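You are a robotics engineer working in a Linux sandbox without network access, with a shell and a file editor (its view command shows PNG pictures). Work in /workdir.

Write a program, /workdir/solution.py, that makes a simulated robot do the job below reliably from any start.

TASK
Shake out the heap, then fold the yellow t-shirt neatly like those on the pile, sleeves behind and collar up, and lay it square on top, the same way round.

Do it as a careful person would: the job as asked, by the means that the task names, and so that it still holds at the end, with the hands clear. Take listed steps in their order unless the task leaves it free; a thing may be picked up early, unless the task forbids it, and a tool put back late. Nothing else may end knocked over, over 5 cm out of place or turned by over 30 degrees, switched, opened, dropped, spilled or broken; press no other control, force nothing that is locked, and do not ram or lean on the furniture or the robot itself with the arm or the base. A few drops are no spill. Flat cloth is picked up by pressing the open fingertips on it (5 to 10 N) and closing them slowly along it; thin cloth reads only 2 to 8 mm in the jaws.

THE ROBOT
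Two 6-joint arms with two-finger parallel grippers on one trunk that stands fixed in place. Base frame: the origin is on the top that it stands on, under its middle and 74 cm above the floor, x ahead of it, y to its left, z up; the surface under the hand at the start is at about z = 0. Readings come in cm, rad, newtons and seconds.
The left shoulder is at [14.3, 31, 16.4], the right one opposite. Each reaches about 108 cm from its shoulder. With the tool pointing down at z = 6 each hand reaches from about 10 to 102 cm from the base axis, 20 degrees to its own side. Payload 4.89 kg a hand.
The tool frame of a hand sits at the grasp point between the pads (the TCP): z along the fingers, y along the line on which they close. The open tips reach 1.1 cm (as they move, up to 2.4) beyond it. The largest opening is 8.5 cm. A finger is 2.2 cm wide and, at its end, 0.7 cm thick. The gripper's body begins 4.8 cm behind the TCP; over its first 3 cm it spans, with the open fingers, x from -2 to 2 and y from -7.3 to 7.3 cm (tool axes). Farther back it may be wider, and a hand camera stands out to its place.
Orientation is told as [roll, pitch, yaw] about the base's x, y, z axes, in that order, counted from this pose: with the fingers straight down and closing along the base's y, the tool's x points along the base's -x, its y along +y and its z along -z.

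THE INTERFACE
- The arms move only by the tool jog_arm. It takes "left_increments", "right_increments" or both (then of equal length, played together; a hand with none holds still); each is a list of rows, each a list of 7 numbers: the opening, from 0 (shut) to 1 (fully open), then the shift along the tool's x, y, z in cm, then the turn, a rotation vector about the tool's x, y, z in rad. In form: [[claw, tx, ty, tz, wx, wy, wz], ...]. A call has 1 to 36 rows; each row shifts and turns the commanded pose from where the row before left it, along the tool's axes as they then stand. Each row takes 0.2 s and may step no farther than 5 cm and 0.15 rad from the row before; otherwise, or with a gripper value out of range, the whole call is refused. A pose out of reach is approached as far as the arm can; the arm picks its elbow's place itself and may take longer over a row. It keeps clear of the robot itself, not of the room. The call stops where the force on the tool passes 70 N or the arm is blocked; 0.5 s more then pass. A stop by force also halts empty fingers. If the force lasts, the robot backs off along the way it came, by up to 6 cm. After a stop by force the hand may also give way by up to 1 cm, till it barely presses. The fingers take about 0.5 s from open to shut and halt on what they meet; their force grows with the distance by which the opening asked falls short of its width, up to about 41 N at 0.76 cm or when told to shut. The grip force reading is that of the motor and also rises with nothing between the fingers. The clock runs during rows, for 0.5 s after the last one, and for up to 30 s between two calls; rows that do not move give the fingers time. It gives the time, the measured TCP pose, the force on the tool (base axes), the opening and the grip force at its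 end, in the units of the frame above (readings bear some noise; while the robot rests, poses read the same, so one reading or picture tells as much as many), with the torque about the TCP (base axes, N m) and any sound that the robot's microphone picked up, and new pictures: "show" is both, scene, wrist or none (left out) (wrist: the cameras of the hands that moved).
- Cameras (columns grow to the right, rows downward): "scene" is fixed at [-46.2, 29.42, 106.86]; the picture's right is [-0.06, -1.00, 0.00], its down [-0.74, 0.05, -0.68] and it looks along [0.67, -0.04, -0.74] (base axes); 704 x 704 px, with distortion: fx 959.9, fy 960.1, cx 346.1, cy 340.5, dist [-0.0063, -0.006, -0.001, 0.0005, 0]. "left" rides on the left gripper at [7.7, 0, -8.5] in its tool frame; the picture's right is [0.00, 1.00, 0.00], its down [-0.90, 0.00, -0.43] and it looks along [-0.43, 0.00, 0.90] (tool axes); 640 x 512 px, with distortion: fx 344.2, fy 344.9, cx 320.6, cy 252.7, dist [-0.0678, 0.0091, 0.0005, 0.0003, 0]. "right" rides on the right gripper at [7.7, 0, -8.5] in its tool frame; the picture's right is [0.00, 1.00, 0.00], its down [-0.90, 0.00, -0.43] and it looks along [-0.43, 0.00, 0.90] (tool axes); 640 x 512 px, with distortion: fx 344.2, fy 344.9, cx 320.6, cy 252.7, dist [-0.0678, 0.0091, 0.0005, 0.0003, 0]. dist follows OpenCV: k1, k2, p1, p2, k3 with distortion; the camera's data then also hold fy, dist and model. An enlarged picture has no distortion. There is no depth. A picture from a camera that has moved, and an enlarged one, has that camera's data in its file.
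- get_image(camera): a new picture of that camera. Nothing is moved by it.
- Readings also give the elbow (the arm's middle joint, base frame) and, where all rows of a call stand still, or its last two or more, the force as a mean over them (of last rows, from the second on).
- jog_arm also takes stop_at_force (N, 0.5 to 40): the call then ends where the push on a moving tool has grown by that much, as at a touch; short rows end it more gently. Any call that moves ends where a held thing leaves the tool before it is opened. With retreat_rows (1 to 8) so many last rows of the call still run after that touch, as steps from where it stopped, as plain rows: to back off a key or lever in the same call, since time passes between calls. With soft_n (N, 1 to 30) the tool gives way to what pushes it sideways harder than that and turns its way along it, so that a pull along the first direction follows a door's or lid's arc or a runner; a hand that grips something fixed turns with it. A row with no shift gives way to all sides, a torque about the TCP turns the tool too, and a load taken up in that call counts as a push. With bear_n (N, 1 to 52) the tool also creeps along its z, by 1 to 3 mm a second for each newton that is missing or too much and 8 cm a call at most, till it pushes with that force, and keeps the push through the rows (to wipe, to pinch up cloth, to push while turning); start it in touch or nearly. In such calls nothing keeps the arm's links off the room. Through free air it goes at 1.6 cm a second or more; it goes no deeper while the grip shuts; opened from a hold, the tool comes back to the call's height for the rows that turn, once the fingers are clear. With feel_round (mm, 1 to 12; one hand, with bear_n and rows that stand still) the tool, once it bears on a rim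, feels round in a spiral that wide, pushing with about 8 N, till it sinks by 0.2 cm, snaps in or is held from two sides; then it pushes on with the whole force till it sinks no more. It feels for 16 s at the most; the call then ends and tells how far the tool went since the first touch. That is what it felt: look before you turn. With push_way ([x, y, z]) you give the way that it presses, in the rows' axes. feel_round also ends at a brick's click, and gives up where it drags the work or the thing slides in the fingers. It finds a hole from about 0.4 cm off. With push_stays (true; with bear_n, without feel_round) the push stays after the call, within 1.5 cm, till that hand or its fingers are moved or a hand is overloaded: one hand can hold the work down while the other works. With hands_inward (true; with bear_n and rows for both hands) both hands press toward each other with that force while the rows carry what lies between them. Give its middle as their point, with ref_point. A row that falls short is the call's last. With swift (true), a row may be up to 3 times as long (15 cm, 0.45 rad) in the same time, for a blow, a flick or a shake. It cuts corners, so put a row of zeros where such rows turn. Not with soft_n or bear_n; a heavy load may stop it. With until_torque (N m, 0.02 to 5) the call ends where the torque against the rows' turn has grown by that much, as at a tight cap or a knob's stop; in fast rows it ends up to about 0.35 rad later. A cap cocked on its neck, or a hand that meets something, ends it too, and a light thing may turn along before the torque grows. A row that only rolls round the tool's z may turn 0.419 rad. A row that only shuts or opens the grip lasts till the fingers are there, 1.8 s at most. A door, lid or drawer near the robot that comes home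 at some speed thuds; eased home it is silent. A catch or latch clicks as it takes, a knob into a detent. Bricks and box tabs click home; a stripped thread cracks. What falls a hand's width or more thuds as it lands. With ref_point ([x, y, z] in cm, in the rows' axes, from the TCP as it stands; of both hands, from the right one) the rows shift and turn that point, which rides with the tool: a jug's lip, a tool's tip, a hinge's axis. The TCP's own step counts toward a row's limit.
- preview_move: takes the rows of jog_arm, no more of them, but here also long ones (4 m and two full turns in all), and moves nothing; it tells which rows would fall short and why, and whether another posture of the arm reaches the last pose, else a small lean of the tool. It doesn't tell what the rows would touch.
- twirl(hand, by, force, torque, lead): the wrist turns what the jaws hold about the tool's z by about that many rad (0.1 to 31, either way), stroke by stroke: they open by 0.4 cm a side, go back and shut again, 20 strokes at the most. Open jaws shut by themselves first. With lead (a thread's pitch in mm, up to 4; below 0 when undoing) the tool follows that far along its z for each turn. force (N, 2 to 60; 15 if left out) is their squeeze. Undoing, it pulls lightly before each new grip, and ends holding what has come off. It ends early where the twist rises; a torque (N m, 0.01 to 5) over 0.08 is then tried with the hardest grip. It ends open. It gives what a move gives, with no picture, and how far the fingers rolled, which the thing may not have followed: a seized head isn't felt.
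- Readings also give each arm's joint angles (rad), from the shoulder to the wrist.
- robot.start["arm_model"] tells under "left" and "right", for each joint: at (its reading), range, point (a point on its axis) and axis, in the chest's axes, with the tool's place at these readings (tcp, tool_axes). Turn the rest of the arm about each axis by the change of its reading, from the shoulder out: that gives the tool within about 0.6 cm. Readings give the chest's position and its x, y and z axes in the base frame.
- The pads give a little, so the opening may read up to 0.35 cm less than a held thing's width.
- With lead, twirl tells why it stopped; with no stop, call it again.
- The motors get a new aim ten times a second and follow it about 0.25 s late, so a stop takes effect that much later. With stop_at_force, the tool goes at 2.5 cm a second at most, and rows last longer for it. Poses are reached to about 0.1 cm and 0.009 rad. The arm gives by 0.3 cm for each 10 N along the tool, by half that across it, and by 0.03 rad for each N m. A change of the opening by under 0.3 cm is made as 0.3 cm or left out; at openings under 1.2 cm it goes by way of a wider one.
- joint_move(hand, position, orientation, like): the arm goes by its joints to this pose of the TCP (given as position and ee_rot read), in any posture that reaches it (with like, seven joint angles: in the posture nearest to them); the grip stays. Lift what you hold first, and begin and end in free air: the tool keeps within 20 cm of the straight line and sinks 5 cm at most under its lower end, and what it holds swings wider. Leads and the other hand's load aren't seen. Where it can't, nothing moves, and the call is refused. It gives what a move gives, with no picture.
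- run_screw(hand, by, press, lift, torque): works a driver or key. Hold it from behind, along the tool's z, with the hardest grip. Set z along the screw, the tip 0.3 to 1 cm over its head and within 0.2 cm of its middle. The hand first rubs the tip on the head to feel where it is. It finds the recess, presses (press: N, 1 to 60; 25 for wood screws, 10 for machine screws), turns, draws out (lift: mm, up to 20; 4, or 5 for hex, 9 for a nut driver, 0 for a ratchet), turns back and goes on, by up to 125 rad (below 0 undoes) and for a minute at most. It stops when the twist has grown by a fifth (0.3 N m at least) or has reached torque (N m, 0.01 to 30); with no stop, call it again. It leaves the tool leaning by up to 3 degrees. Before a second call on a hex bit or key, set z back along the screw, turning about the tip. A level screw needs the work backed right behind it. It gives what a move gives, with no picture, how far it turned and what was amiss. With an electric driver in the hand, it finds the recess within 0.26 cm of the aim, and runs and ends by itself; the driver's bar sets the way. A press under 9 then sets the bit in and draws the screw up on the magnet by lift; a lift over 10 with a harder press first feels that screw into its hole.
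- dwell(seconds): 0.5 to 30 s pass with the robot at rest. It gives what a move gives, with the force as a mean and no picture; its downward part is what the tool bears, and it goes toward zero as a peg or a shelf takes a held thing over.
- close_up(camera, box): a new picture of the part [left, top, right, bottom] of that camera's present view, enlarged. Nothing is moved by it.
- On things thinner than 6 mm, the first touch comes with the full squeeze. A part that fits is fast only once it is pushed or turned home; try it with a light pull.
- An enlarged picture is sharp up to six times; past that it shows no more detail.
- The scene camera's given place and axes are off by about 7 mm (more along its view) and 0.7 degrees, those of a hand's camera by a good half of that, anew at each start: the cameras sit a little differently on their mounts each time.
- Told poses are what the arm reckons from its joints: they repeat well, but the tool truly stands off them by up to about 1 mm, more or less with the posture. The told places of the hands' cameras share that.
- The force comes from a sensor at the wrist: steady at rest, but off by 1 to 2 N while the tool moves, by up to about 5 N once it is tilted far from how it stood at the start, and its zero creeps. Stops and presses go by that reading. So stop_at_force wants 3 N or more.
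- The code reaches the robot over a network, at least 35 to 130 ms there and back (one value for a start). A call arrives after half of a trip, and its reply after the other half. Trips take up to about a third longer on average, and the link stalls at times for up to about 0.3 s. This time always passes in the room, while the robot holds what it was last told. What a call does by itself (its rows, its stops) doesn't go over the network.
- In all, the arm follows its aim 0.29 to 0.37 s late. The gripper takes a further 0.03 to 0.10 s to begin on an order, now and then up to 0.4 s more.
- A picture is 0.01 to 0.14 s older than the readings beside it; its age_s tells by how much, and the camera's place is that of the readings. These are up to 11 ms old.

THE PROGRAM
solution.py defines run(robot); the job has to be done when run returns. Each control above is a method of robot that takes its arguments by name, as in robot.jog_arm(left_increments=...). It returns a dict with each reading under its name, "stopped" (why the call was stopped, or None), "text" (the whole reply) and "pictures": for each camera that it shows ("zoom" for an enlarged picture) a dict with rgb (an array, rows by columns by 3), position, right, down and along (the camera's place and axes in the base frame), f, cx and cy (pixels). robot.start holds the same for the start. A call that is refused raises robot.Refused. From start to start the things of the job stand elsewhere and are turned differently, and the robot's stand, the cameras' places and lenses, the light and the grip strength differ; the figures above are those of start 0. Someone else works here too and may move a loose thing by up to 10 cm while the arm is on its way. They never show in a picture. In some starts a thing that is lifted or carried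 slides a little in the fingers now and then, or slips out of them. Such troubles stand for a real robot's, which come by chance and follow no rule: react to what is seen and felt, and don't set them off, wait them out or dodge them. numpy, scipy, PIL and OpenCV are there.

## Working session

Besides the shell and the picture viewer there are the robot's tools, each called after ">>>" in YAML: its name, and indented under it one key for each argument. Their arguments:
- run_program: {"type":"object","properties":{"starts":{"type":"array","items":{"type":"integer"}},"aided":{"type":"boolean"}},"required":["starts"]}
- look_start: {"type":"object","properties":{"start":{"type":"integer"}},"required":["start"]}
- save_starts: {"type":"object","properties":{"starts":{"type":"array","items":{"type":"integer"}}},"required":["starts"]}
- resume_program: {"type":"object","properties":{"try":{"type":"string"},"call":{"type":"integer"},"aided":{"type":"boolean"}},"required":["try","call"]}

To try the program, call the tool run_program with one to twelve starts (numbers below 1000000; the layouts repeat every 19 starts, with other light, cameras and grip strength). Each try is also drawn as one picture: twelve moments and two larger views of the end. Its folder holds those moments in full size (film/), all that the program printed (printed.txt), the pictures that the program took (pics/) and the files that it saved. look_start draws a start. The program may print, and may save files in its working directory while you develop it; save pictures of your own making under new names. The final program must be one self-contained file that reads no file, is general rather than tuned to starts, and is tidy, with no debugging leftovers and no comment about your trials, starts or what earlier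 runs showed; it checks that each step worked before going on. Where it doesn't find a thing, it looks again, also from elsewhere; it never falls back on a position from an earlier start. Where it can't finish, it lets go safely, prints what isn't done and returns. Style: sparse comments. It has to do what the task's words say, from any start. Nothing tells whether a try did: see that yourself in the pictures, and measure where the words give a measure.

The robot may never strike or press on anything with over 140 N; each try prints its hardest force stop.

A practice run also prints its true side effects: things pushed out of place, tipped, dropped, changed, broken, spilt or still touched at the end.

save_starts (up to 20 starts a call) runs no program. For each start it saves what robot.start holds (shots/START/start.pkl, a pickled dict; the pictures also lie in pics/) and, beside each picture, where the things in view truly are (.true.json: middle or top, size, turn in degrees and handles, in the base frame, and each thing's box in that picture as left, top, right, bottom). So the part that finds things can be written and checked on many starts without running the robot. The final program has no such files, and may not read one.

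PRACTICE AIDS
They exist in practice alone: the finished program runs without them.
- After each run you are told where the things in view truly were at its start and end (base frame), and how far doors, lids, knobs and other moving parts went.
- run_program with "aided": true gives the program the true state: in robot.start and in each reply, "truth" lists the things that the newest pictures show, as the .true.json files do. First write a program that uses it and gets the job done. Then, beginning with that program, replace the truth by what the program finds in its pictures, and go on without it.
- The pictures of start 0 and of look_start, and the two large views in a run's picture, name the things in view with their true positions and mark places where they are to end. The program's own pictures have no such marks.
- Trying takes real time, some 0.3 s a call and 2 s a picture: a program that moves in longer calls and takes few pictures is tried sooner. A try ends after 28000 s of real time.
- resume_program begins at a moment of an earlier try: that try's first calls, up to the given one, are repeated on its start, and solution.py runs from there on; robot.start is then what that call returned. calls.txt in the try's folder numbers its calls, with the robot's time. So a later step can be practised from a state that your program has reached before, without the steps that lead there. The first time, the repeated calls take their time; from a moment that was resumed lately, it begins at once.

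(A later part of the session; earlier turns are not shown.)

View /workdir/view/m.png

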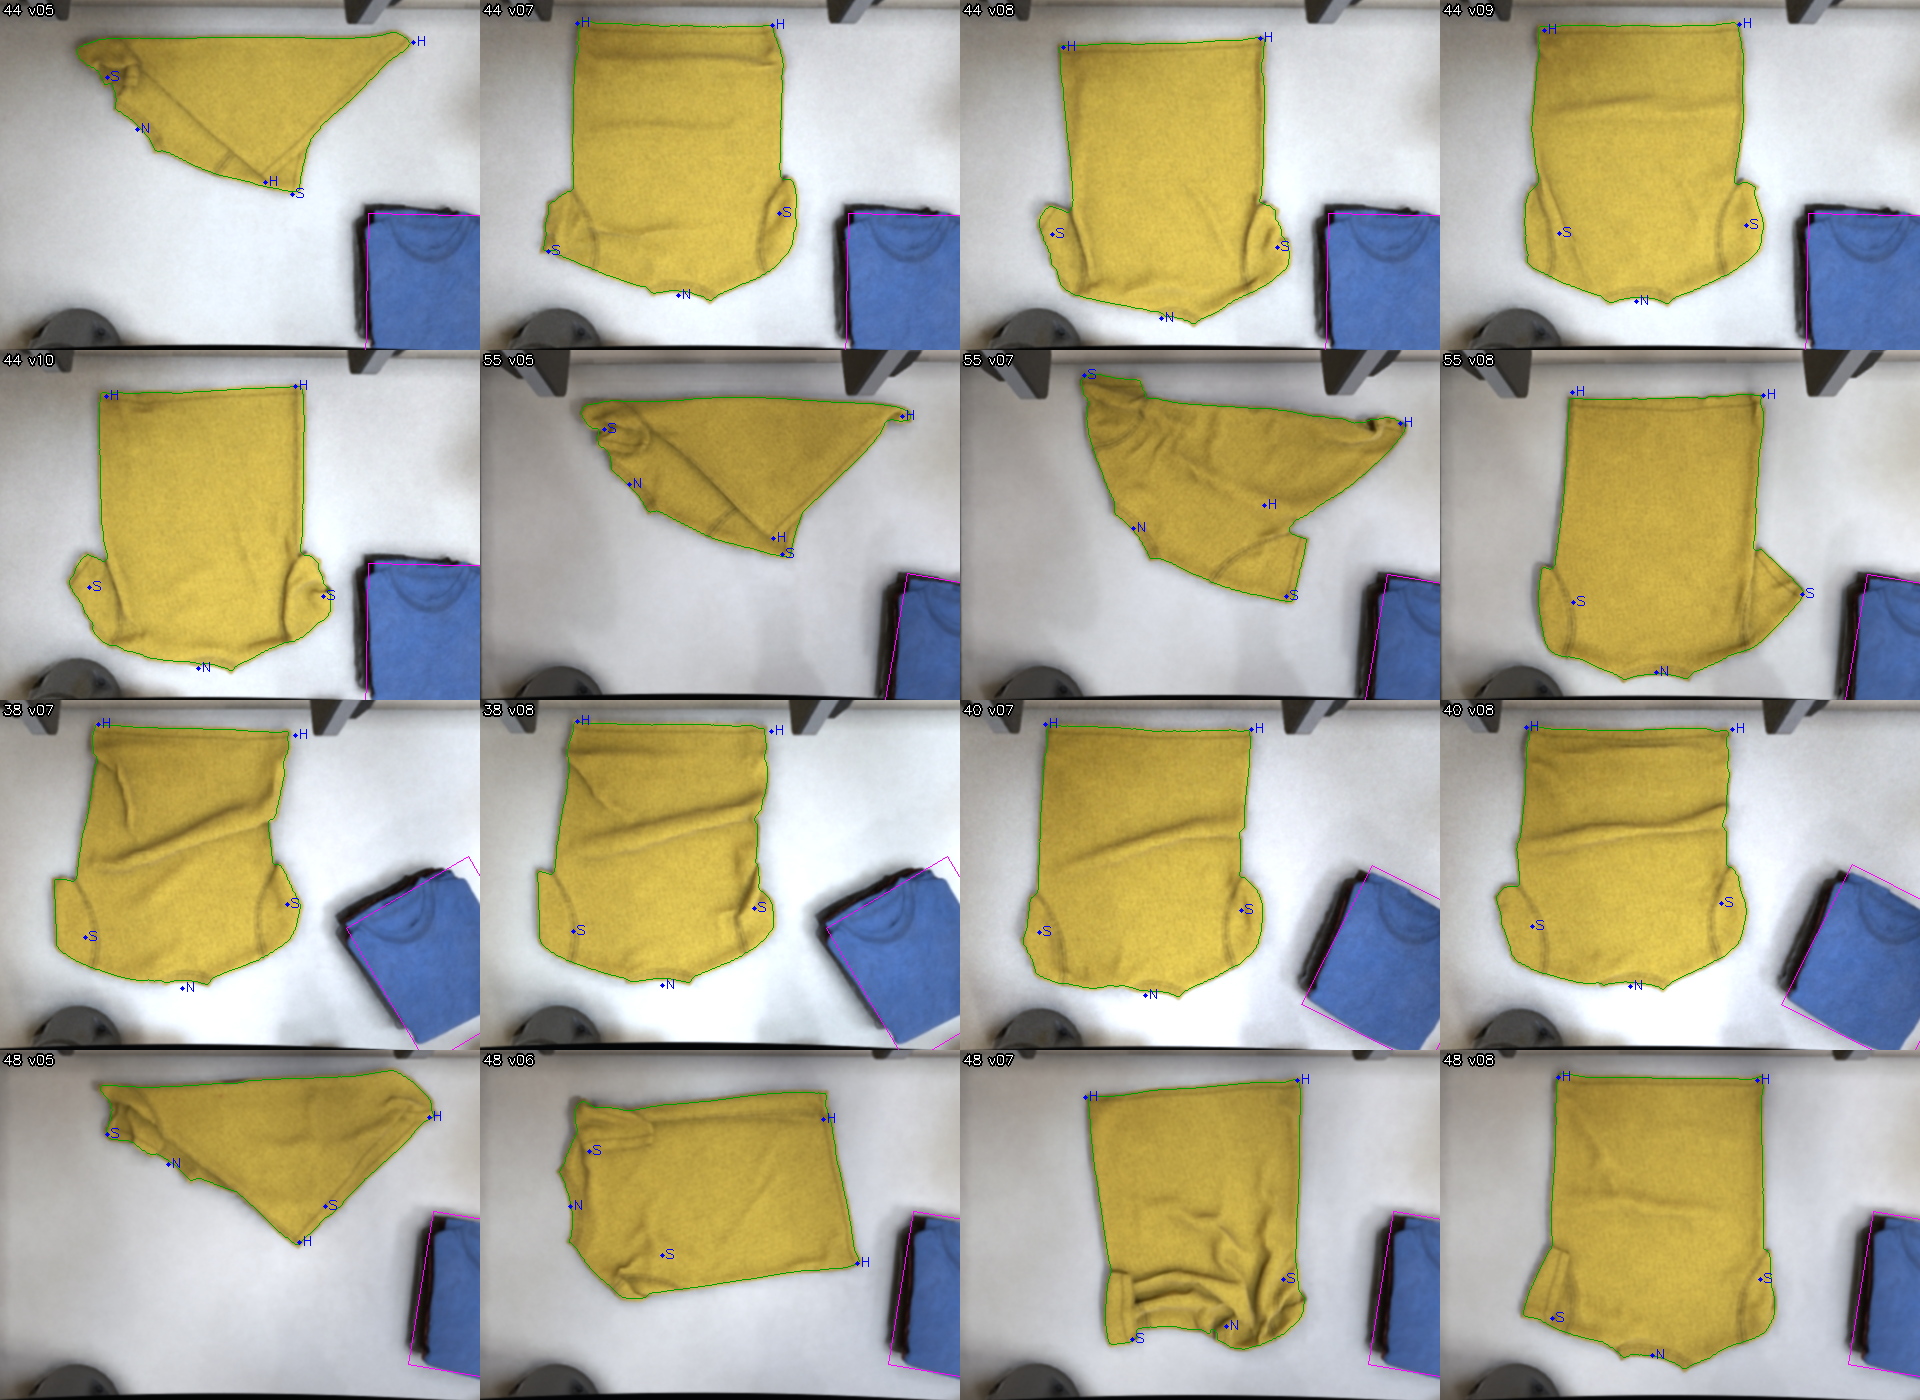

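```bash
cd /workdir && wc -l src/*.py && cat src/a_motion.py
```

```text
   371 src/a_motion.py
   324 src/a_motion_old.py
   319 src/b_see.py
    75 src/b_see_old.py
   113 src/base.py
   572 src/c_job.py
    57 src/dbg.py
    50 src/dbg_old.py
    14 src/e1.py
    69 src/e10.py
    74 src/e11.py
    75 src/e12.py
    63 src/e13.py
    73 src/e14.py
   116 src/e15.py
    24 src/e2.py
    39 src/e3.py
    68 src/e4.py
    20 src/e5.py
    23 src/e6.py
    52 src/e7.py
    20 src/e8.py
    35 src/e9.py
    29 src/ex.py
    47 src/ex2.py
    17 src/x0.py
    36 src/x1.py
    13 src/x2.py
    44 src/x3.py
  2832 total
"""Shakes out a heaped t-shirt, folds it and lays it on the pile. Lengths in cm, base frame."""
from itertools import chain, permutations, product

import cv2
import numpy as np
from scipy import ndimage
from scipy.optimize import least_squares
from scipy.spatial.transform import Rotation
from scipy.stats import theilslopes

HANDS = ("left", "right")
OTHER = {"left": "right", "right": "left"}
UP = np.array([0.0, 0.0, 1.0])
DOWN = np.diag([-1.0, 1.0, -1.0])
FULL_OPENING = 8.5


class Trouble(Exception):
    pass


def vec(*values):
    return np.array(values, float)


def at(xy, z):
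    return vec(xy[0], xy[1], z)


def unit(v):
    return v / np.maximum(np.linalg.norm(v, axis=-1, keepdims=True), 1e-9)


def perp(v):
    return vec(-v[1], v[0])


def heading(v):
    return float(np.degrees(np.arctan2(v[1], v[0])))


def direction(degrees):
    return vec(np.cos(np.radians(degrees)), np.sin(np.radians(degrees)))


def wrap(degrees, period=360.0):
    return (degrees + period / 2) % period - period / 2


def spin(axis, angle):
    return cv2.Rodrigues(np.asarray(axis, float) * angle)[0]


def rotvec(R):
    return Rotation.from_matrix(R).as_rotvec()


def tool(yaw=0.0, lean=0.0, roll=0.0):
    """Tool axes: fingers down, leaning by `lean` degrees towards the heading `yaw`, closing across it."""
    return Rotation.from_euler("xyz", [roll, -lean, yaw], degrees=True).as_matrix() @ DOWN


def tipped(R, way, degrees):
    """The same tool with its fingers swung towards the level direction `way`."""
    return spin(np.cross(-UP, at(unit(way), 0)), np.radians(degrees)) @ R


def blend(a, b, t):
    return a[0] + (b[0] - a[0]) * t, turned(a[1], b[1], t), b[2]


def tips(p, R, claw=0.0):
    """The pose that puts the shut fingertips at p."""
    return p - 2.4 * R[:, 2], R, claw


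def turned(R, Q, t):
    return spin(rotvec(Q @ R.T), t) @ R


def tip_reach(opening):
    """How far the fingertips stand beyond the TCP."""
    return np.sqrt(5.7 ** 2 - (opening / 2 - 0.6) ** 2) - 3.3


# ---------------------------------------------------------------- arm model

class Arm:
    """Kinematics and a capsule outline of one arm, for many joint settings at once."""
    JOINTS = [0, 1, 3, 4, 5, 6]
    # base, shoulder, upper arm, elbow, forearm, three wrist links, palm, camera, sensor box, knuckles, fingertips
    RADII = vec(7.2, 6.2, 5.4, 6.0, 4.2, 4.2, 4.2, 4.2, 2.2, 2.2, 2.0, 1.3, 1.0)
    GUARD = vec(1.0, 1.0, 3.0, 1.3, 2.0, 0.0, 3.2)

    def __init__(self, model, chest):
        self.zero = np.array(model["at"])[self.JOINTS]
        self.limits = np.array(model["range"])[self.JOINTS]
        self.points = np.array(model["point"])[self.JOINTS] + chest
        self.axes = np.array([unit(a) for a in np.array(model["axis"])[self.JOINTS]])
        self.skew = np.array([np.cross(np.eye(3), a) for a in self.axes])
        self.tcp = np.array(model["tcp"]) + chest
        self.tool = Rotation.from_matrix(np.array(model["tool_axes"]).T).as_matrix()

    def forward(self, q):
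        angle = (q - self.zero)[..., None, None]
        turns = np.eye(3) + np.sin(angle) * self.skew + (1 - np.cos(angle)) * (self.skew @ self.skew)
        R, t, points, axes = np.eye(3), np.zeros((len(q), 3)), np.zeros((len(q), 6, 3)), np.zeros((len(q), 6, 3))
        for i in range(6):
            points[:, i], axes[:, i] = R @ self.points[i] + t, R @ self.axes[i]
            R = R @ turns[:, i]
            t = points[:, i] - R @ self.points[i]
        return R @ self.tcp + t, R @ self.tool, points, axes

    def inverse(self, p, R, q):
        for _ in range(10):
            x, Q, points, axes = self.forward(q)
            miss = np.hstack([p - x, 10 * np.cross(Q, R, axis=1).sum(2)])
            if np.abs(miss).max() < 0.1:
                break
            J = np.dstack([np.cross(axes, x[:, None] - points), 20 * axes])
            step = (J @ np.linalg.solve(J.transpose(0, 2, 1) @ J + np.eye(6), miss[..., None]))[..., 0]
            q = np.clip(q + step / np.maximum(1, np.abs(step).max(1, keepdims=True) / 0.4), *self.limits.T)
        return q, np.linalg.norm(miss, axis=1)

    def links(self, q, claw):
        x, R, P, _ = self.forward(q)
        X, Y, Z = R.transpose(2, 0, 1)
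        P, claw = P.transpose(1, 0, 2), np.reshape(claw, (-1, 1))
        inward = unit(P[1] - P[0])
        elbow, palm, heel = P[2] + 13.1 * inward, (3.6 + 1.6 * claw) * Y, (1.5 + 4.0 * claw) * Y
        return np.array([(P[0] - 16 * UP, P[0] + UP), (P[0], P[1] + 1.5 * inward), (P[1], elbow),
                         (elbow + 1.5 * inward, P[2]), (P[2], P[3]), (P[3] - 1.8 * inward, P[4]),
                         (P[4] - 1.8 * unit(P[5] - P[4]), P[5]), (P[5] - 1.8 * Z, x - 14 * Z),
                         (x - 7 * Z - palm, x - 7 * Z + palm),
                         (x - 12 * Z + 3 * X, x - 10.5 * Z + 9.5 * X),
                         (x - 9.5 * Z - 4.5 * X, x - 13 * Z - 4.5 * X),
                         (x - 3.3 * Z - heel, x - 3.3 * Z + heel), (x - 4.3 * claw * Y, x + 4.3 * claw * Y)]).transpose(2, 0, 1, 3)


MAST = np.array([[(0, 0, 0), (0, 0, 3)], [(-6, 0, 11), (6, 0, 11)], [(-2, 0, 10), (-16, 0, 70)]], float)
MAST_RADII = vec(5.5, 3.0, 2.5)


def gap(A, ra, B, rb):
    """Least distance between two sets of capsules, for each leading index."""
    def dot(u, v):
        return np.einsum("...k,...k", u, v)
    a, b = (A[..., 1, :] - A[..., 0, :])[..., :, None, :], (B[..., 1, :] - B[..., 0, :])[..., None, :, :]
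    r = A[..., :, None, 0, :] - B[..., None, :, 0, :]
    aa, bb, ab, ar, br = dot(a, a) + 1e-6, dot(b, b) + 1e-6, dot(a, b), dot(a, r), dot(b, r)
    s = np.clip((ab * br - ar * bb) / (aa * bb - ab * ab), 0, 1)
    t = np.clip((ab * s + br) / bb, 0, 1)
    s = np.clip((ab * t - ar) / aa, 0, 1)
    return (np.linalg.norm(r + s[..., None] * a - t[..., None] * b, axis=-1) - ra[:, None] - rb).min((-1, -2))


# ---------------------------------------------------------------- moving

READY = {"left": (vec(40, 26, 32), tool(-20, -5), None), "right": (vec(40, -18, 32), tool(20, -5), None)}


class Hands:
    def __init__(self, robot):
        self.robot = robot
        self.now = robot.start
        if "arm_model" not in self.now:  #dbg
            self.now = dict(self.now, arm_model=pickle.load(open("/workdir/shots/14/start.pkl", "rb"))["arm_model"])  #dbg
        chest = vec(*self.now["chest position"])
        self.arms = {h: Arm(self.now["arm_model"][h], chest) for h in HANDS}
        self.claw = {h: float(np.clip(self.width(h) / FULL_OPENING, 0, 1)) for h in HANDS}
        self.walls, self.pile = vec(99, 99), None

    def holds(self, hand):
        return self.claw[hand] == 0 and self.width(hand) > 0.11

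    def width(self, hand):
        return self.now[hand + "_width"]

    def force(self, hand):
        return vec(*self.now[hand + "_force"])

    def position(self, hand):
        return vec(*self.now[hand + "_position"])

    def axes(self, hand):
        return Rotation.from_euler("xyz", self.now[hand + "_ee_rot"]).as_matrix() @ DOWN

    def pose(self, hand):
        return self.position(hand), self.axes(hand), self.claw[hand]

    def backed(self, hand, distance):
        """The way point that lies so far back along the fingers."""
        return (self.position(hand) - distance * self.axes(hand)[:, 2],)

    def joints(self, hand):
        return vec(*self.now[hand + "_joint angles"])[Arm.JOINTS]

    def room(self, links):
        """Clearance of one arm from the walls, the table, the pile, the mast and itself."""
        r = Arm.RADII
        pile = np.full(len(links), 99.0)
        if self.pile:
            points = links[:, 1:, :1] + np.linspace(0, 1, 5)[:, None] * (links[:, 1:, 1:] - links[:, 1:, :1])
            pile = (self.pile.outside(points) - r[1:, None]).min((1, 2))
        x, y = self.walls + (-1.5, 1.2)
        rails = np.array([[(*end, z), (x, y, z)] for end in ((x, -90), (-50, y)) for z in (13, 17)])
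        walls = np.minimum((self.walls + (-1, 1.5) - links[:, 2:, :, :2] - r[2:, None, None]).min((1, 2, 3)),
                           gap(links[:, 2:], r[2:], rails, np.full(4, 3.0)))
        return np.min([pile, walls, 4 * walls - 1.5, gap(links[:, 2:], r[2:], MAST, MAST_RADII),
                       (links[:, 3:11, :, 2] - r[3:11, None]).min((1, 2)) + 1.5,
                       gap(links[:, 6:], r[6:] + Arm.GUARD, links[:, :3], r[:3]),
                       gap(links[:, 8:], r[8:], links[:, 4:5], r[4:5])], 0)

    def follow(self, hand, paths, lead=0):
        """The arm's links along equally long paths, and each path's own clearance (far below zero when out of reach)."""
        arm = self.arms[hand]
        P, R, claw = (np.array([[pose[k] for pose in path] for path in paths]) for k in range(3))
        q = np.tile(self.joints(hand), (len(paths), 1))
        p0, R0, _ = self.pose(hand)
        turn = Rotation.from_matrix(R[:, 0] @ R0.T).as_rotvec()
        for k in np.arange(1, lead) / lead:
            q, _ = arm.inverse(p0 + k * (P[:, 0] - p0), Rotation.from_rotvec(k * turn).as_matrix() @ R0, q)
        settings, misses = [], []
        for i in range(P.shape[1]):
            q, miss = arm.inverse(P[:, i], R[:, i], q)
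            settings.append(q)
            misses.append(miss)
        q, miss = np.stack(settings, 1).reshape(-1, 6), np.stack(misses, 1).ravel()
        links = arm.links(q, claw.ravel())
        slack = np.c_[q - arm.limits[:, 0], arm.limits[:, 1] - q, q[:, 2] - 0.15, 2.66 - q[:, 2], np.abs(np.sin(q[:, 4])) - 0.15].min(1)
        room = np.where(miss > 0.5, -20 - miss, np.minimum(self.room(links), 2 + 20 * slack))
        return links.reshape(*claw.shape, *links.shape[1:]), room.reshape(claw.shape).min(1)

    @staticmethod
    def apart(one, other):
        return gap(one, Arm.RADII, other, Arm.RADII).min(-1) - 3

    def clearance(self, paths):
        followed = {h: self.follow(h, [paths.get(h) or [self.pose(h)]]) for h in HANDS}
        return min(*(followed[h][1][0] for h in paths), self.apart(followed["left"][0], followed["right"][0])[0])

    def choose(self, options, enough=2.0):
        """Of each hand's (cost, way) options, those that are cheap and leave room; also how much room."""
        def penalty(room):
            return 2 * np.maximum(0, enough - room) + 6 * np.maximum(0, 0.6 - room)

        ranked = []
        for h, choices in options.items():
            cost = np.array([choice[0] for choice in choices])
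            links, room = self.follow(h, [choice[1] for choice in choices], lead=5)
            if len(options) == 1:
                room = np.minimum(room, self.apart(links, self.follow(OTHER[h], [[self.pose(OTHER[h])]])[0]))
            cost = cost + penalty(room)
            order = np.argsort(cost)[:60]
            ranked.append((order, cost[order], links[order], room[order]))
        picks = np.indices([len(entry[0]) for entry in ranked]).reshape(len(ranked), -1)
        cost = sum(entry[1][pick] for entry, pick in zip(ranked, picks))
        room = np.min([entry[3][pick] for entry, pick in zip(ranked, picks)], 0)
        unchecked = np.full(len(room), len(ranked) > 1)
        while unchecked[np.argmin(cost)]:
            order = np.argsort(cost)
            batch = order[unchecked[order]][:30]
            apart = self.apart(*(entry[2][pick[batch]] for entry, pick in zip(ranked, picks)))
            cost[batch] += penalty(apart)
            room[batch], unchecked[batch] = np.minimum(room[batch], apart), False
        best = np.argmin(cost)
        print("    choose: room %.1f cost %.1f" % (room[best], cost[best]))  #dbg
        return {h: options[h][entry[0][pick[best]]][1] for h, entry, pick in zip(options, ranked, picks)}, room[best]

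    def trace(self, ways, step=4.8, turn=0.145, start=None):
        """Rows of poses through way points (position, axes, claw); what is left out stays as it was."""
        last = {h: self.pose(h) for h in ways} | (start or {})
        paths = {h: [] for h in ways}
        for i in range(max(map(len, ways.values()))):
            goal, rows = {}, 1
            for h, way in ways.items():
                given = (*way[i], None, None) if i < len(way) else (None,) * 3
                goal[h] = tuple(last[h][k] if given[k] is None else given[k] for k in range(3))
                rows = max(rows, np.linalg.norm(goal[h][0] - last[h][0]) / (step[i] if np.ndim(step) else step),
                           np.linalg.norm(rotvec(goal[h][1] @ last[h][1].T)) / turn)
            rows = int(np.ceil(rows))
            for h in ways:
                paths[h] += [blend(last[h], goal[h], k / rows) for k in range(1, rows + 1)]
            last = goal
        return paths

    def play(self, paths, **options):
        """Runs the rows; tells whether the hands got to their end. A hand that is pushed hard or loses its cloth is trouble."""
        rows = max(map(len, paths.values()))
        holders = [h for h in HANDS if self.holds(h) and all(pose[2] == 0 for pose in paths.get(h, []))]
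        most = 3 if options.get("swift") else 1
        for part in np.array_split(np.arange(rows), int(np.ceil(rows / 35))):
            increments = {}
            for h, path in paths.items():
                p, R, _ = self.pose(h)
                increments[h + "_increments"] = table = []
                for i in part:
                    target, axes, self.claw[h] = path[min(i, len(path) - 1)]
                    shift, turn = R.T @ (target - p), rotvec(R.T @ axes)
                    shift *= min(1, 4.99 * most / max(np.linalg.norm(shift), 1e-9))
                    turn *= min(1, 0.1495 * most / max(np.linalg.norm(turn), 1e-9))
                    table.append([float(v) for v in (self.claw[h], *shift, *turn)])
                    p, R = p + R @ shift, R @ spin(turn, 1)
            self.now = self.robot.jog_arm(**increments, **options)
            stopped = self.now["stopped"]
            if stopped: print("stopped:", stopped[:150])  #dbg
            if stopped and "force" in stopped and "stop_at_force" not in options:
                raise Trouble("a hand ran into something")
            if not all(self.holds(h) for h in holders):
                raise Trouble("the shirt slipped out of a hand")
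            if stopped:
                return False
        off = max(np.linalg.norm(self.position(h) - path[-1][0]) for h, path in paths.items())
        if off > 1.5 and "bear_n" not in options: print("fell short", round(off, 1), self.now.get("text", "")[:300])  #dbg
        return off < 1.5 or "bear_n" in options

    def go(self, ways, step=4.8):
        """Steadily through way points, going on once from where the rows were broken off."""
        paths = self.trace(ways, step)
        room = self.clearance(paths)
        if room < 1.0: print("  tight", round(room, 1), why(self, paths))  #dbg
        if room < min(-1.5, self.clearance({h: [self.pose(h)] for h in ways}) - 1):
            raise Trouble("no clear way for the arms")
        if self.play(paths):
            return
        off = sum(np.linalg.norm([pose[0] - self.position(h) for pose in path], axis=1) for h, path in paths.items())
        if off[-1] > 3 and not self.play({h: path[np.argmin(off):] for h, path in paths.items()}):
            raise Trouble("an arm was held up")

    def route(self, goals):
        """Legs to one pose for each hand: straight, one hand after the other, or by a detour."""
        routes = [[goals]]
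        if len(goals) > 1:
            routes += [[{h: goals[h]} for h in order] for order in (HANDS, HANDS[::-1])]
        routes += [[{h: READY[h] for h in via}, {h: goals.get(h, self.pose(h)) for h in {*goals, *via}}] for via in (HANDS[:1], HANDS[1:], HANDS)]
        routes += [[{h: READY[h]} for h in order] + [{h: goals.get(h, self.pose(h)) for h in HANDS}] for order in (HANDS, HANDS[::-1])]
        enough, best = min(2.0, self.clearance({h: [self.pose(h)] for h in goals}) - 0.3), None
        for legs in routes:
            paths = self.trace({h: [leg.get(h, (None,)) for leg in legs] for h in HANDS if any(h in leg for leg in legs)}, 8, 0.3)
            room = self.clearance(paths)
            if not best or room > best[0] + 0.3:
                best = room, legs
                worst = paths  #dbg
            if room >= min(enough, self.clearance({h: path[-1:] for h, path in paths.items()}) - 0.3):
                break
        if best[0] < 1: print("  tight travel", round(best[0], 1), why(self, worst))  #dbg
        if best[0] < min(-1.5, enough - 1):
            raise Trouble("no clear way for the arms")
        return best[1]

    def travel(self, goals):
        """Quickly through free air; where an arm is held up, back a little and by another way."""
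        for _ in range(3):
            for leg in self.route(goals):
                before = {h: self.pose(h) for h in leg}
                ways = {h: [goal] for h, goal in leg.items()}
                if not (self.play(self.trace(ways, 9, 0.3), swift=True) or self.play(self.trace(ways))):
                    break
            else:
                return
            self.play(self.trace({h: [blend(self.pose(h), pose, 0.3)] for h, pose in before.items()}))
            self.play(self.trace({h: [blend(self.pose(h), READY[h], 0.5)] for h in before}))
        raise Trouble("an arm was held up")

    def picture(self, camera, box=None):
        if box is None:
            reply = self.robot.get_image(camera=camera)
        else:
            reply = self.robot.close_up(camera=camera, box=[int(v) for v in box])
        self.truth = reply.get("truth")  #dbg
        return reply["pictures"][camera if box is None else "zoom"]
```

```bash
cd /workdir && cat src/b_see.py src/dbg.py
```

```text
# ---------------------------------------------------------------- seeing

def project(picture, points):
    d = np.asarray(points, float) - picture["position"]
    depth = np.maximum(d @ picture["along"], 1e-3)
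    x, y = np.clip(d @ picture["right"] / depth, -2, 2), np.clip(d @ picture["down"] / depth, -2, 2)
    if picture.get("dist") is not None:
        k1, k2, p1, p2, k3 = picture["dist"]
        r = x * x + y * y
        gain = 1 + r * (k1 + r * (k2 + r * k3))
        x, y = x * gain + 2 * p1 * x * y + p2 * (r + 2 * x * x), y * gain + p1 * (r + 2 * y * y) + 2 * p2 * x * y
    return np.stack([picture["cx"] + picture["f"] * x, picture["cy"] + picture.get("fy", picture["f"]) * y], -1)


def tidy(mask, operation, radius):
    disk = cv2.getStructuringElement(cv2.MORPH_ELLIPSE, (2 * int(radius) + 1,) * 2)
    return cv2.morphologyEx(mask.astype(np.uint8), operation, disk) > 0


def largest(mask):
    count, labels, stats, _ = cv2.connectedComponentsWithStats(mask.astype(np.uint8))
    return labels == 1 + np.argmax(stats[1:, cv2.CC_STAT_AREA]) if count > 1 else mask


def along(points, step):
    """Evenly spaced points on a line through the given ones."""
    points = np.asarray(points, float)
    run = np.r_[0, np.cumsum(np.linalg.norm(np.diff(points, axis=0), axis=1))]
    marks = np.linspace(0, run[-1], max(2, int(run[-1] / step) + 1))
    return np.stack([np.interp(marks, run, column) for column in points.T], -1)


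class Frame:
    """Level coordinates (a, b): a along `axis` from `origin`, b to its left."""

    def __init__(self, origin, axis):
        self.origin, self.axis, self.side = np.asarray(origin, float), unit(axis), perp(unit(axis))

    def place(self, ab):
        return self.origin + np.asarray(ab, float) @ np.array([self.axis, self.side])

    def local(self, xy):
        return (np.asarray(xy) - self.origin) @ np.array([self.axis, self.side]).T

    def moved(self, a=0.0, b=0.0, degrees=0.0):
        return Frame(self.place((a, b)), direction(heading(self.axis) + degrees))


class Plan:
    """A picture redrawn as a map of the level plane at height z; x runs up the map and y to its left."""
    SCALE = 6
    CORNER = vec(72, 85)
    SIZE = (80, 145)

    def __init__(self, picture, z, walls):
        self.picture, self.z, self.eye = picture, z, np.asarray(picture["position"])
        rows, columns = np.indices((self.SIZE[0] * self.SCALE, self.SIZE[1] * self.SCALE))
        self.xy = self.place(np.stack([columns, rows], -1))
        coarse = self.place(np.stack(np.meshgrid(*(np.arange(n) * self.SCALE + (self.SCALE - 1) / 2 for n in self.SIZE[::-1])), -1))
        uv = project(picture, np.dstack([coarse, np.full(self.SIZE, z)])).astype(np.float32)
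        uv = cv2.resize(uv, None, fx=self.SCALE, fy=self.SCALE, interpolation=cv2.INTER_LINEAR)
        height, width = picture["rgb"].shape[:2]
        rgb = cv2.remap(np.ascontiguousarray(picture["rgb"]), uv[..., 0], uv[..., 1], cv2.INTER_LINEAR).astype(np.float32)
        self.seen = (uv[..., 0] > 1) & (uv[..., 0] < width - 2) & (uv[..., 1] > 1) & (uv[..., 1] < height - 2)
        self.table = self.seen & (self.xy[..., 0] > -4) & (self.xy < walls + 1).all(-1)
        smooth = cv2.GaussianBlur(rgb, (0, 0), 0.8) + 4
        some = smooth[::4, ::4][self.table[::4, ::4]]
        plain = some[(some.min(-1) > 0.55 * some.max(-1)) & (some[:, 1] > 70)]
        self.colour = smooth / (np.median(plain, 0) if len(plain) > 50 else np.ones(3) * smooth.max()).astype(np.float32)

    def place(self, pixels):
        return self.CORNER - np.asarray(pixels, float)[..., ::-1] / self.SCALE

    def pixel(self, xy):
        return ((self.CORNER - np.asarray(xy)) * self.SCALE)[..., ::-1]

    def sample(self, image, xy):
        where = np.moveaxis(self.pixel(xy)[..., ::-1], -1, 0)
        return ndimage.map_coordinates(np.asarray(image, np.float32), where, order=1, mode="nearest")

    def raised(self, xy, z):
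        """Where things that the plan shows at xy are if their height is z."""
        return self.eye[:2] + (xy - self.eye[:2]) * (self.eye[2] - z) / (self.eye[2] - self.z)

    def lowered(self, xy, z):
        return self.eye[:2] + (xy - self.eye[:2]) * (self.eye[2] - self.z) / (self.eye[2] - z)

    def yellow(self):
        red, green, blue = np.moveaxis(self.colour, -1, 0)
        return tidy(self.table & (blue < 0.55 * green) & (red < 1.6 * green) & (green > 0.14), cv2.MORPH_OPEN, 1)

    def cloth(self):
        """The yellow shirt with its print, or None."""
        yellow = self.yellow()
        yellow &= largest(tidy(yellow, cv2.MORPH_CLOSE, self.SCALE))
        if yellow.sum() < 60 * self.SCALE ** 2:
            return None
        dark = (self.colour[..., 1] < 0.5) & tidy(yellow, cv2.MORPH_CLOSE, 3 * self.SCALE)
        whole = largest(tidy(yellow | dark, cv2.MORPH_CLOSE, 1))
        blots = tidy(dark & ~yellow, cv2.MORPH_OPEN, 0.6 * self.SCALE)
        return Shape(self, largest(tidy(yellow | blots, cv2.MORPH_CLOSE, 1) & whole), blots)

    def coloured(self):
        """The largest garment-sized patch of one strong colour other than the shirt's, or None."""
        tint = np.log(self.colour)
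        tint -= tint.mean(-1, keepdims=True)
        strong = self.table & (np.linalg.norm(tint, axis=-1) > 0.3) & (self.colour.max(-1) > 0.25) & ~tidy(self.yellow(), cv2.MORPH_DILATE, 3)
        _, labels, stats, _ = cv2.connectedComponentsWithStats(tidy(strong, cv2.MORPH_OPEN, 2 * self.SCALE).astype(np.uint8))
        patch = largest((stats[:, 2:4].max(1) < 40 * self.SCALE)[labels])
        if patch.sum() < 60 * self.SCALE ** 2:
            return None
        hue = np.median(tint[patch], 0)
        share = tint @ (hue / (hue @ hue))
        alike = self.table & (share > 0.5) & (np.linalg.norm(tint - share[..., None] * hue, axis=-1) < 0.3) & (self.colour.max(-1) > 0.2)
        return Shape(self, largest(tidy(alike & tidy(patch, cv2.MORPH_DILATE, self.SCALE), cv2.MORPH_OPEN, 3)))

    def walls(self):
        """Where the table ends ahead and to the left: at a dark joint, or else where the view ends."""
        light = np.where(self.seen & ~tidy(self.yellow(), cv2.MORPH_DILATE, 15), np.log(self.colour.mean(-1)), np.nan)[::-1, ::-1]
        x, y = self.xy[::-1, 0, 0], self.xy[0, ::-1, 1]
        ends = []
        for places, strip in ((x, light[:, (y > -25) & (y < 40)]), (y, light[(x > 22) & (x < 56)].T)):
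            usable = (places > 45) & (np.isfinite(strip).mean(1) > 0.2)
            places, profile = places[usable], np.nanmedian(strip[usable], 1)
            depth = ndimage.grey_closing(profile, 3 * self.SCALE) - profile
            first = np.argmax(depth > 0.1)
            ends.append(places[first + np.argmax(depth[first:first + 9])] if depth.max() > 0.1 else places[-1])
        return vec(*ends)


class Shape:
    """A patch on a plan."""

    def __init__(self, plan, mask, blots=None):
        contour = max(cv2.findContours(mask.astype(np.uint8), cv2.RETR_EXTERNAL, cv2.CHAIN_APPROX_NONE)[0], key=len)
        self.plan, self.mask = plan, cv2.fillPoly(np.zeros(mask.shape, np.uint8), [contour], 1) > 0
        edge = ndimage.gaussian_filter1d(plan.place(contour[:, 0]), 1.2, axis=0, mode="wrap")
        edge = edge[::1 if cv2.contourArea(edge.astype(np.float32), True) > 0 else -1]
        self.outline = along(np.vstack([edge, edge[:1]]), 0.25)[:-1]
        self.points = plan.xy[::2, ::2][self.mask[::2, ::2]]
        self.area, self.middle = self.mask.sum() / plan.SCALE ** 2, self.points.mean(0)
        self.blots = None if blots is None else plan.xy[blots & self.mask]
        self.whole = plan.sample(tidy(plan.seen, cv2.MORPH_ERODE, 3), self.outline).min() > 0.5
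        inner, outer = (cv2.distanceTransform(m.astype(np.uint8), cv2.DIST_L2, 5) for m in (self.mask, ~self.mask))
        self.depth = (inner - outer) / plan.SCALE

    def inside(self, xy):
        """How far places lie within the outline."""
        return self.plan.sample(self.depth, xy)

    def nearest(self, xy):
        return self.outline[np.argmin(np.linalg.norm(self.outline - xy, axis=1))]

    def inward(self, xy, radius=4.0):
        return unit(self.points[np.linalg.norm(self.points - xy, axis=1) < radius].mean(0) - xy)

    def farthest(self, way):
        return self.outline[np.argmax(self.outline @ way)]

    def sharpness(self, span=6):
        """How far the outline turns outward at each of its points."""
        before, after = unit(self.outline - np.roll(self.outline, span, 0)), unit(np.roll(self.outline, -span, 0) - self.outline)
        return np.arctan2(before[:, 0] * after[:, 1] - before[:, 1] * after[:, 0], (before * after).sum(1))

    def corners(self):
        sharpness = self.sharpness(10)
        return self.outline[(sharpness > 0.6) & (sharpness == ndimage.maximum_filter1d(sharpness, 25, mode="wrap"))]

    def corner(self, xy, radius):
        """Index of the sharpest point of the outline near a place."""
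        off = np.linalg.norm(self.outline - xy, axis=1)
        return int(np.argmax(np.where(off < off.min() + radius, self.sharpness(), -9)))

    def fit(self, frame, model):
        """The frame, shifted and turned so that the model's points lie on the outline."""
        change = least_squares(lambda m: self.inside(frame.moved(*(m - 10)).place(model)), np.full(3, 10.0), loss="cauchy",
                               f_scale=0.7, diff_step=0.01, x_scale=(1, 1, 3), max_nfev=15).x
        return frame.moved(*(change - 10))

    def match(self, model, first, second):
        """Misfit and frame of the best place, heading away from the robot, for a piece of outline between two corners."""
        span, frames = np.linalg.norm(second - first), []
        for i in range(0, len(self.outline), 2):
            ahead = np.roll(self.outline, -i, 0)[:int(6 * span)]
            j = np.argmax(np.linalg.norm(ahead - ahead[0], axis=1) > span)
            axis = direction(heading(ahead[j] - ahead[0]) - heading(second - first))
            frames.append(Frame(ahead[0], axis).moved(*-first))

        def misfit(frames):
            return np.sqrt((np.minimum(np.abs(self.inside(np.array([f.place(model) for f in frames]))), 2) ** 2).mean(1))

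        frames = [f for f in frames if f.axis[0] > -0.2] or frames
        frames = [self.fit(frames[i], model) for i in np.argsort(misfit(frames))[:6]]
        blunt = np.maximum(0, 0.7 - self.sharpness())
        scores = misfit(frames) + [0.5 * sum(blunt[self.corner(f.place(p), 1.5)] for p in (first, second)) for f in frames]
        return scores.min(), frames[np.argmin(scores)]


# ---------------------------------------------------------------- the shirt and the pile

# Half the outline of the flat shirt as (a, b): a down from the line of the neck points, b to the side.
NAPE, NECK, SHOULDER, CUFF, CUFF_END, ARMPIT, HEM = (np.array(p, float) for p in (
    (1.6, 0), (0, 5.5), (5.7, 15.4), (13.5, 26.2), (21.4, 20.2), (19, 17.2), (47, 17.2)))


def mirrored(ab, side):
    return np.asarray(ab) * (1, side)


def both_sides(ab):
    return np.vstack([ab, mirrored(ab, -1)])


COLLAR = both_sides(along([NAPE, (1.2, 3), NECK, NECK + 0.65 * (SHOULDER - NECK)], 0.7))
ARM = np.vstack([along([(0.9, 2.5), NECK, NECK + 0.3 * (SHOULDER - NECK)], 0.5),
                 along([NECK, SHOULDER, CUFF, CUFF + 0.7 * (CUFF_END - CUFF)], 1.0)])


def find_neck(shape):
    """The frame of the neck, from the collar or from one shoulder with its sleeve, and that sleeve's side; or None."""
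    found = [(*shape.match(COLLAR, NECK, mirrored(NECK, -1)), 0),
             (*shape.match(ARM, CUFF, NECK), 1),
             (*shape.match(mirrored(ARM, -1), mirrored(NECK, -1), mirrored(CUFF, -1)), -1)]
    print("    neck fits", [round(float(f[0]), 2) for f in found])  #dbg
    misfit, frame, side = min(found, key=lambda f: f[0])
    return (frame, side) if misfit < 0.52 else None


def find_shoulders(shape, frame, side):
    """Places on the shoulders, by side, found along the outline from the neck points, and their b; or None."""
    outline, sharpness = shape.outline, shape.sharpness()
    first = side or 1
    necks = {first: shape.corner(frame.place(mirrored(NECK, first)), 1.5)}
    ahead = (necks[first] + first * np.arange(70)) % len(outline)
    ahead = ahead[np.abs(np.linalg.norm(outline[ahead] - outline[ahead[0]], axis=1) - 2 * NECK[1]) < 2.2]
    if not len(ahead):
        return None
    necks[-first] = ahead[np.argmax(sharpness[ahead])]
    ways = {s: outline[(neck - s * np.arange(90)) % len(outline)] for s, neck in necks.items()}
    # A shoulder close to the far edge may lie under its sleeve; then both are taken nearer to the neck.
    for reach in np.arange(9, 4, -0.5):
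        ends = {s: way[np.argmax(np.linalg.norm(way - way[0], axis=1) > reach)] for s, way in ways.items()}
        if max(end[0] for end in ends.values()) < outline[:, 0].max() - 7.5:
            break
    return (ends, NECK[1] + 0.87 * reach) if 0.75 < np.linalg.norm(ends[1] - ends[-1]) / (2 * NECK[1] + 1.75 * reach) < 1.2 else None


def find_hem(shape):
    """The corners of a straight edge of the hem's length at the far side, by side; or None."""
    ends = {s: shape.farthest(vec(1, 0.8 * s)) for s in (1, -1)}
    straight = np.abs(shape.inside(np.linspace(ends[1], ends[-1], 9))).max() < 2.5
    return ends if straight and shape.area > 1000 and -9 < np.linalg.norm(ends[1] - ends[-1]) - 2 * HEM[1] < 4 else None


def flanks(shape, frame, stations):
    """The b of the right and the left edge at these values of a."""
    a, b = frame.local(shape.outline).T
    near = np.abs(a - np.reshape(stations, (-1, 1))) < 0.5
    return np.where(near, b, 99).min(1), np.where(near, b, -99).max(1)


def lies_flat(shape, frame):
    """The frame of the whole shirt if its body lies spread out, or None. The sleeves may be turned under."""
    stations = np.arange(25, 43.0)
    frame = shape.fit(frame, COLLAR)
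    for _ in range(2):
        frame = frame.moved(degrees=np.degrees(np.median(np.mean(flanks(shape, frame, stations), 0) / stations)))
    right, left = flanks(shape, frame, stations)
    a, b = frame.local(shape.outline).T
    hem = a[(a > 30) & (np.abs(b) < 13)]
    print("    flat? widths", (left - right)[::4].round(1), "middles", ((left + right) / 2)[::4].round(1), "collar %.2f" % np.abs(shape.inside(frame.place(COLLAR))).mean(), "hem", np.percentile(hem, [0, 100]).round(1) if len(hem) else None, "sleeves", b.min().round(1), b.max().round(1), frame.origin.round(1), round(heading(frame.axis), 1))  #dbg
    wide = (left - right > 2 * HEM[1] - stations / 9).all() and np.abs(left + right).max() < 2.4
    long = len(hem) and hem.min() > HEM[0] - 2.5 and np.ptp(hem) < 2.5
    return frame if wide and long and np.abs(shape.inside(frame.place(COLLAR))).mean() < 0.6 else None


def height_of(above, aside):
    """The height of a flat top that two shapes show, from the edge that is turned away from the second view."""
    normals = -unit(np.roll(aside.outline, -4, 0) - np.roll(aside.outline, 4, 0)) @ np.array([[0, 1], [-1, 0]])
    edge = aside.outline[normals @ unit(above.plan.eye[:2] - aside.plan.eye[:2]) > 0.7]
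    heights = np.arange(1, 16, 0.1)
    return heights[np.argmin([np.median(np.abs(above.inside(above.plan.lowered(aside.plan.raised(edge, z), z)))) for z in heights])]


class Pile:
    """The top shirt of the pile: its frame (from the middle towards the collar), length, width and height."""

    RIM = 0.5  # the rounded, shaded edge that the colour patch leaves out

    def __init__(self, shape):
        middle, _, angle = cv2.minAreaRect(shape.outline.astype(np.float32))
        frames = [Frame(middle, direction(angle + turn)) for turn in (0, 90, 180, 270)]
        frame = max(frames, key=lambda f: self.collar_likeness(shape, f))
        for _ in range(2):
            a, b = frame.local(shape.outline).T
            flank = (a > 0.8 * a.min()) & (a < 0.55 * a.max())
            sides = [theilslopes(b[flank & (s * b > 0)], a[flank & (s * b > 0)])[:2] for s in (1, -1)]
            slope, shift = np.mean(sides, 0)
            rear, front = np.median(a[(a < 0) & (np.abs(b) < 0.7 * b.max())]), np.percentile(a, 98.5)
            frame = frame.moved((rear + front) / 2, shift, np.degrees(slope))
        self.frame, self.shape, self.top = frame, shape, shape.plan.z + 1.5 * self.RIM
        self.length, self.width = front - rear + 2 * self.RIM, sides[0][1] - sides[1][1] + 2 * self.RIM

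    @staticmethod
    def collar_likeness(shape, frame):
        """How clearly a dark seam runs in an arc at this end."""
        light, front = np.log(shape.plan.colour.mean(-1)), np.percentile(frame.local(shape.outline)[:, 0], 90)
        arc = np.array([direction(degrees) for degrees in range(120, 241, 5)])
        centres = np.array(list(product(front + np.arange(-2, 2, 0.25), np.arange(-1.5, 1.6, 0.5))))[:, None]
        inner, seam, outer = (shape.plan.sample(light, frame.place(centres + radius * arc)) for radius in (5.4, 6.3, 7.2))
        return np.median(np.minimum(inner, outer) - seam, axis=1).max()

    def outside(self, points):
        """Distance of points in space from the pile."""
        beyond = np.abs(self.frame.local(points[..., :2])) - vec(self.length, self.width) / 2
        beyond = np.concatenate([beyond, points[..., 2:] - self.top], -1)
        return np.linalg.norm(np.maximum(beyond, 0), axis=-1) + np.minimum(beyond.max(-1), 0)


import pickle, time
T0 = time.time()
COUNT = [0]
def euler(R): return Rotation.from_matrix(R @ DOWN).as_euler("xyz", degrees=True).round(0)
def note(H, tag):
    L = H.now
    print(f"[{time.time()-T0:.0f}|{L['time_s']:.0f}] {tag}", *[f"{h[0]}{np.round(L[h+'_position'],1).tolist()} F{L[h+'_force']} w{L[h+'_width']}" for h in HANDS])
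def tell(H):
    for t in H.truth or []:
        if t["name"].startswith("yellow"):
            print("    truth H", t["own_corners"][:2], "S", t["own_corners"][2:], "N", t["neck"], "open", t["lies_open"], "top", t["top_z"], *(("box", t["corners"]) if t["lies_open"] < 0.33 and t["centre"][2] > 6 else ()))
        if t["name"].startswith("folded blue") and t["centre"] != getattr(H, "blue", None):
            H.blue = t["centre"]; print("    truth blue", t["centre"], t["yaw"] + 90)
def keep(H, shape, tag):
    if not shape: return
    COUNT[0] += 1
    plan = shape.plan
    name = f"v{COUNT[0]:02d}_{tag}"
    pickle.dump(dict(plan.picture, truth=H.truth, walls=H.walls), open(name + ".pkl", "wb"))
    im = np.clip(plan.colour * 190, 0, 255).astype(np.uint8)[..., ::-1].copy()
    cv2.polylines(im, [plan.pixel(shape.outline).round().astype(np.int32)], True, (0, 160, 0), 1)
    if H.pile:
        box = H.pile.frame.place(np.array([(1, 1), (1, -1), (-1, -1), (-1, 1)]) * (H.pile.length / 2, H.pile.width / 2))
        cv2.polylines(im, [plan.pixel(plan.lowered(box, plan.z if tag == "end" else H.pile.top)).round().astype(np.int32)], True, (255, 0, 255), 1)
    for t in H.truth or []:
        if t["name"].startswith("yellow"):
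            for s, p in zip("HHSSN", t["own_corners"] + [t["neck"]]):
                u = plan.pixel(np.array(p[:2])).round().astype(int)
                cv2.circle(im, tuple(u.tolist()), 2, (255, 0, 0), -1); cv2.putText(im, s, tuple((u + 3).tolist()), 0, 0.45, (255, 0, 0), 1)
    cv2.imwrite(name + ".png", im[30:450, 160:780])
    print(f"  {name} area {shape.area:.0f}"); tell(H)
def why(H, paths):
    N = "base sh up el fore w1 w2 w3 palm cam box heel tips".split(); r = Arm.RADII; best = (99,)
    x, y = H.walls + (-1.5, 1.2)
    rails = np.array([[(*end, z), (x, y, z)] for end in ((x, -90), (-50, y)) for z in (13, 17)])
    F = {h: H.follow(h, [paths.get(h) or [H.pose(h)]]) for h in HANDS}
    def see(g, *tag):
        nonlocal best
        i = int(np.argmin(g))
        if g[i] < best[0]: best = (round(float(g[i]), 1), *tag, i)
    for h in paths:
        L = F[h][0][0]
        for k in range(1, 13):
            see((H.walls + (-1, 1.5) - L[:, k, :, :2] - r[k]).min((1, 2)), h, "wall", N[k]); see(gap(L[:, k:k+1], r[k:k+1], rails, np.full(4, 3.0)), h, "rail", N[k]); see(gap(L[:, k:k+1], r[k:k+1], MAST, MAST_RADII), h, "mast", N[k])
            if H.pile: see((H.pile.outside(L[:, k, :1] + np.linspace(0, 1, 5)[:, None] * (L[:, k, 1:] - L[:, k, :1])) - r[k]).min(1), h, "pile", N[k])
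            if 3 <= k < 11: see((L[:, k, :, 2] - r[k]).min(1) + 1.5, h, "table", N[k])
            if k >= 6: see(gap(L[:, k:k+1], r[k:k+1] + Arm.GUARD[k - 6], L[:, :3], r[:3]), h, "own", N[k])
            if k >= 8: see(gap(L[:, k:k+1], r[k:k+1], L[:, 4:5], r[4:5]), h, "ownfore", N[k])
        see(F[h][1] + 0.05, h, "joint/reach")
    A, B = F["left"][0][0], F["right"][0][0]
    if H.apart(A, B) < best[0]:
        for a in range(13):
            for b in range(13):
                see(gap(A[:, a:a+1], r[a:a+1], B[:, b:b+1], r[b:b+1]) - 3, "arms", N[a] + "-" + N[b])
    return best
```

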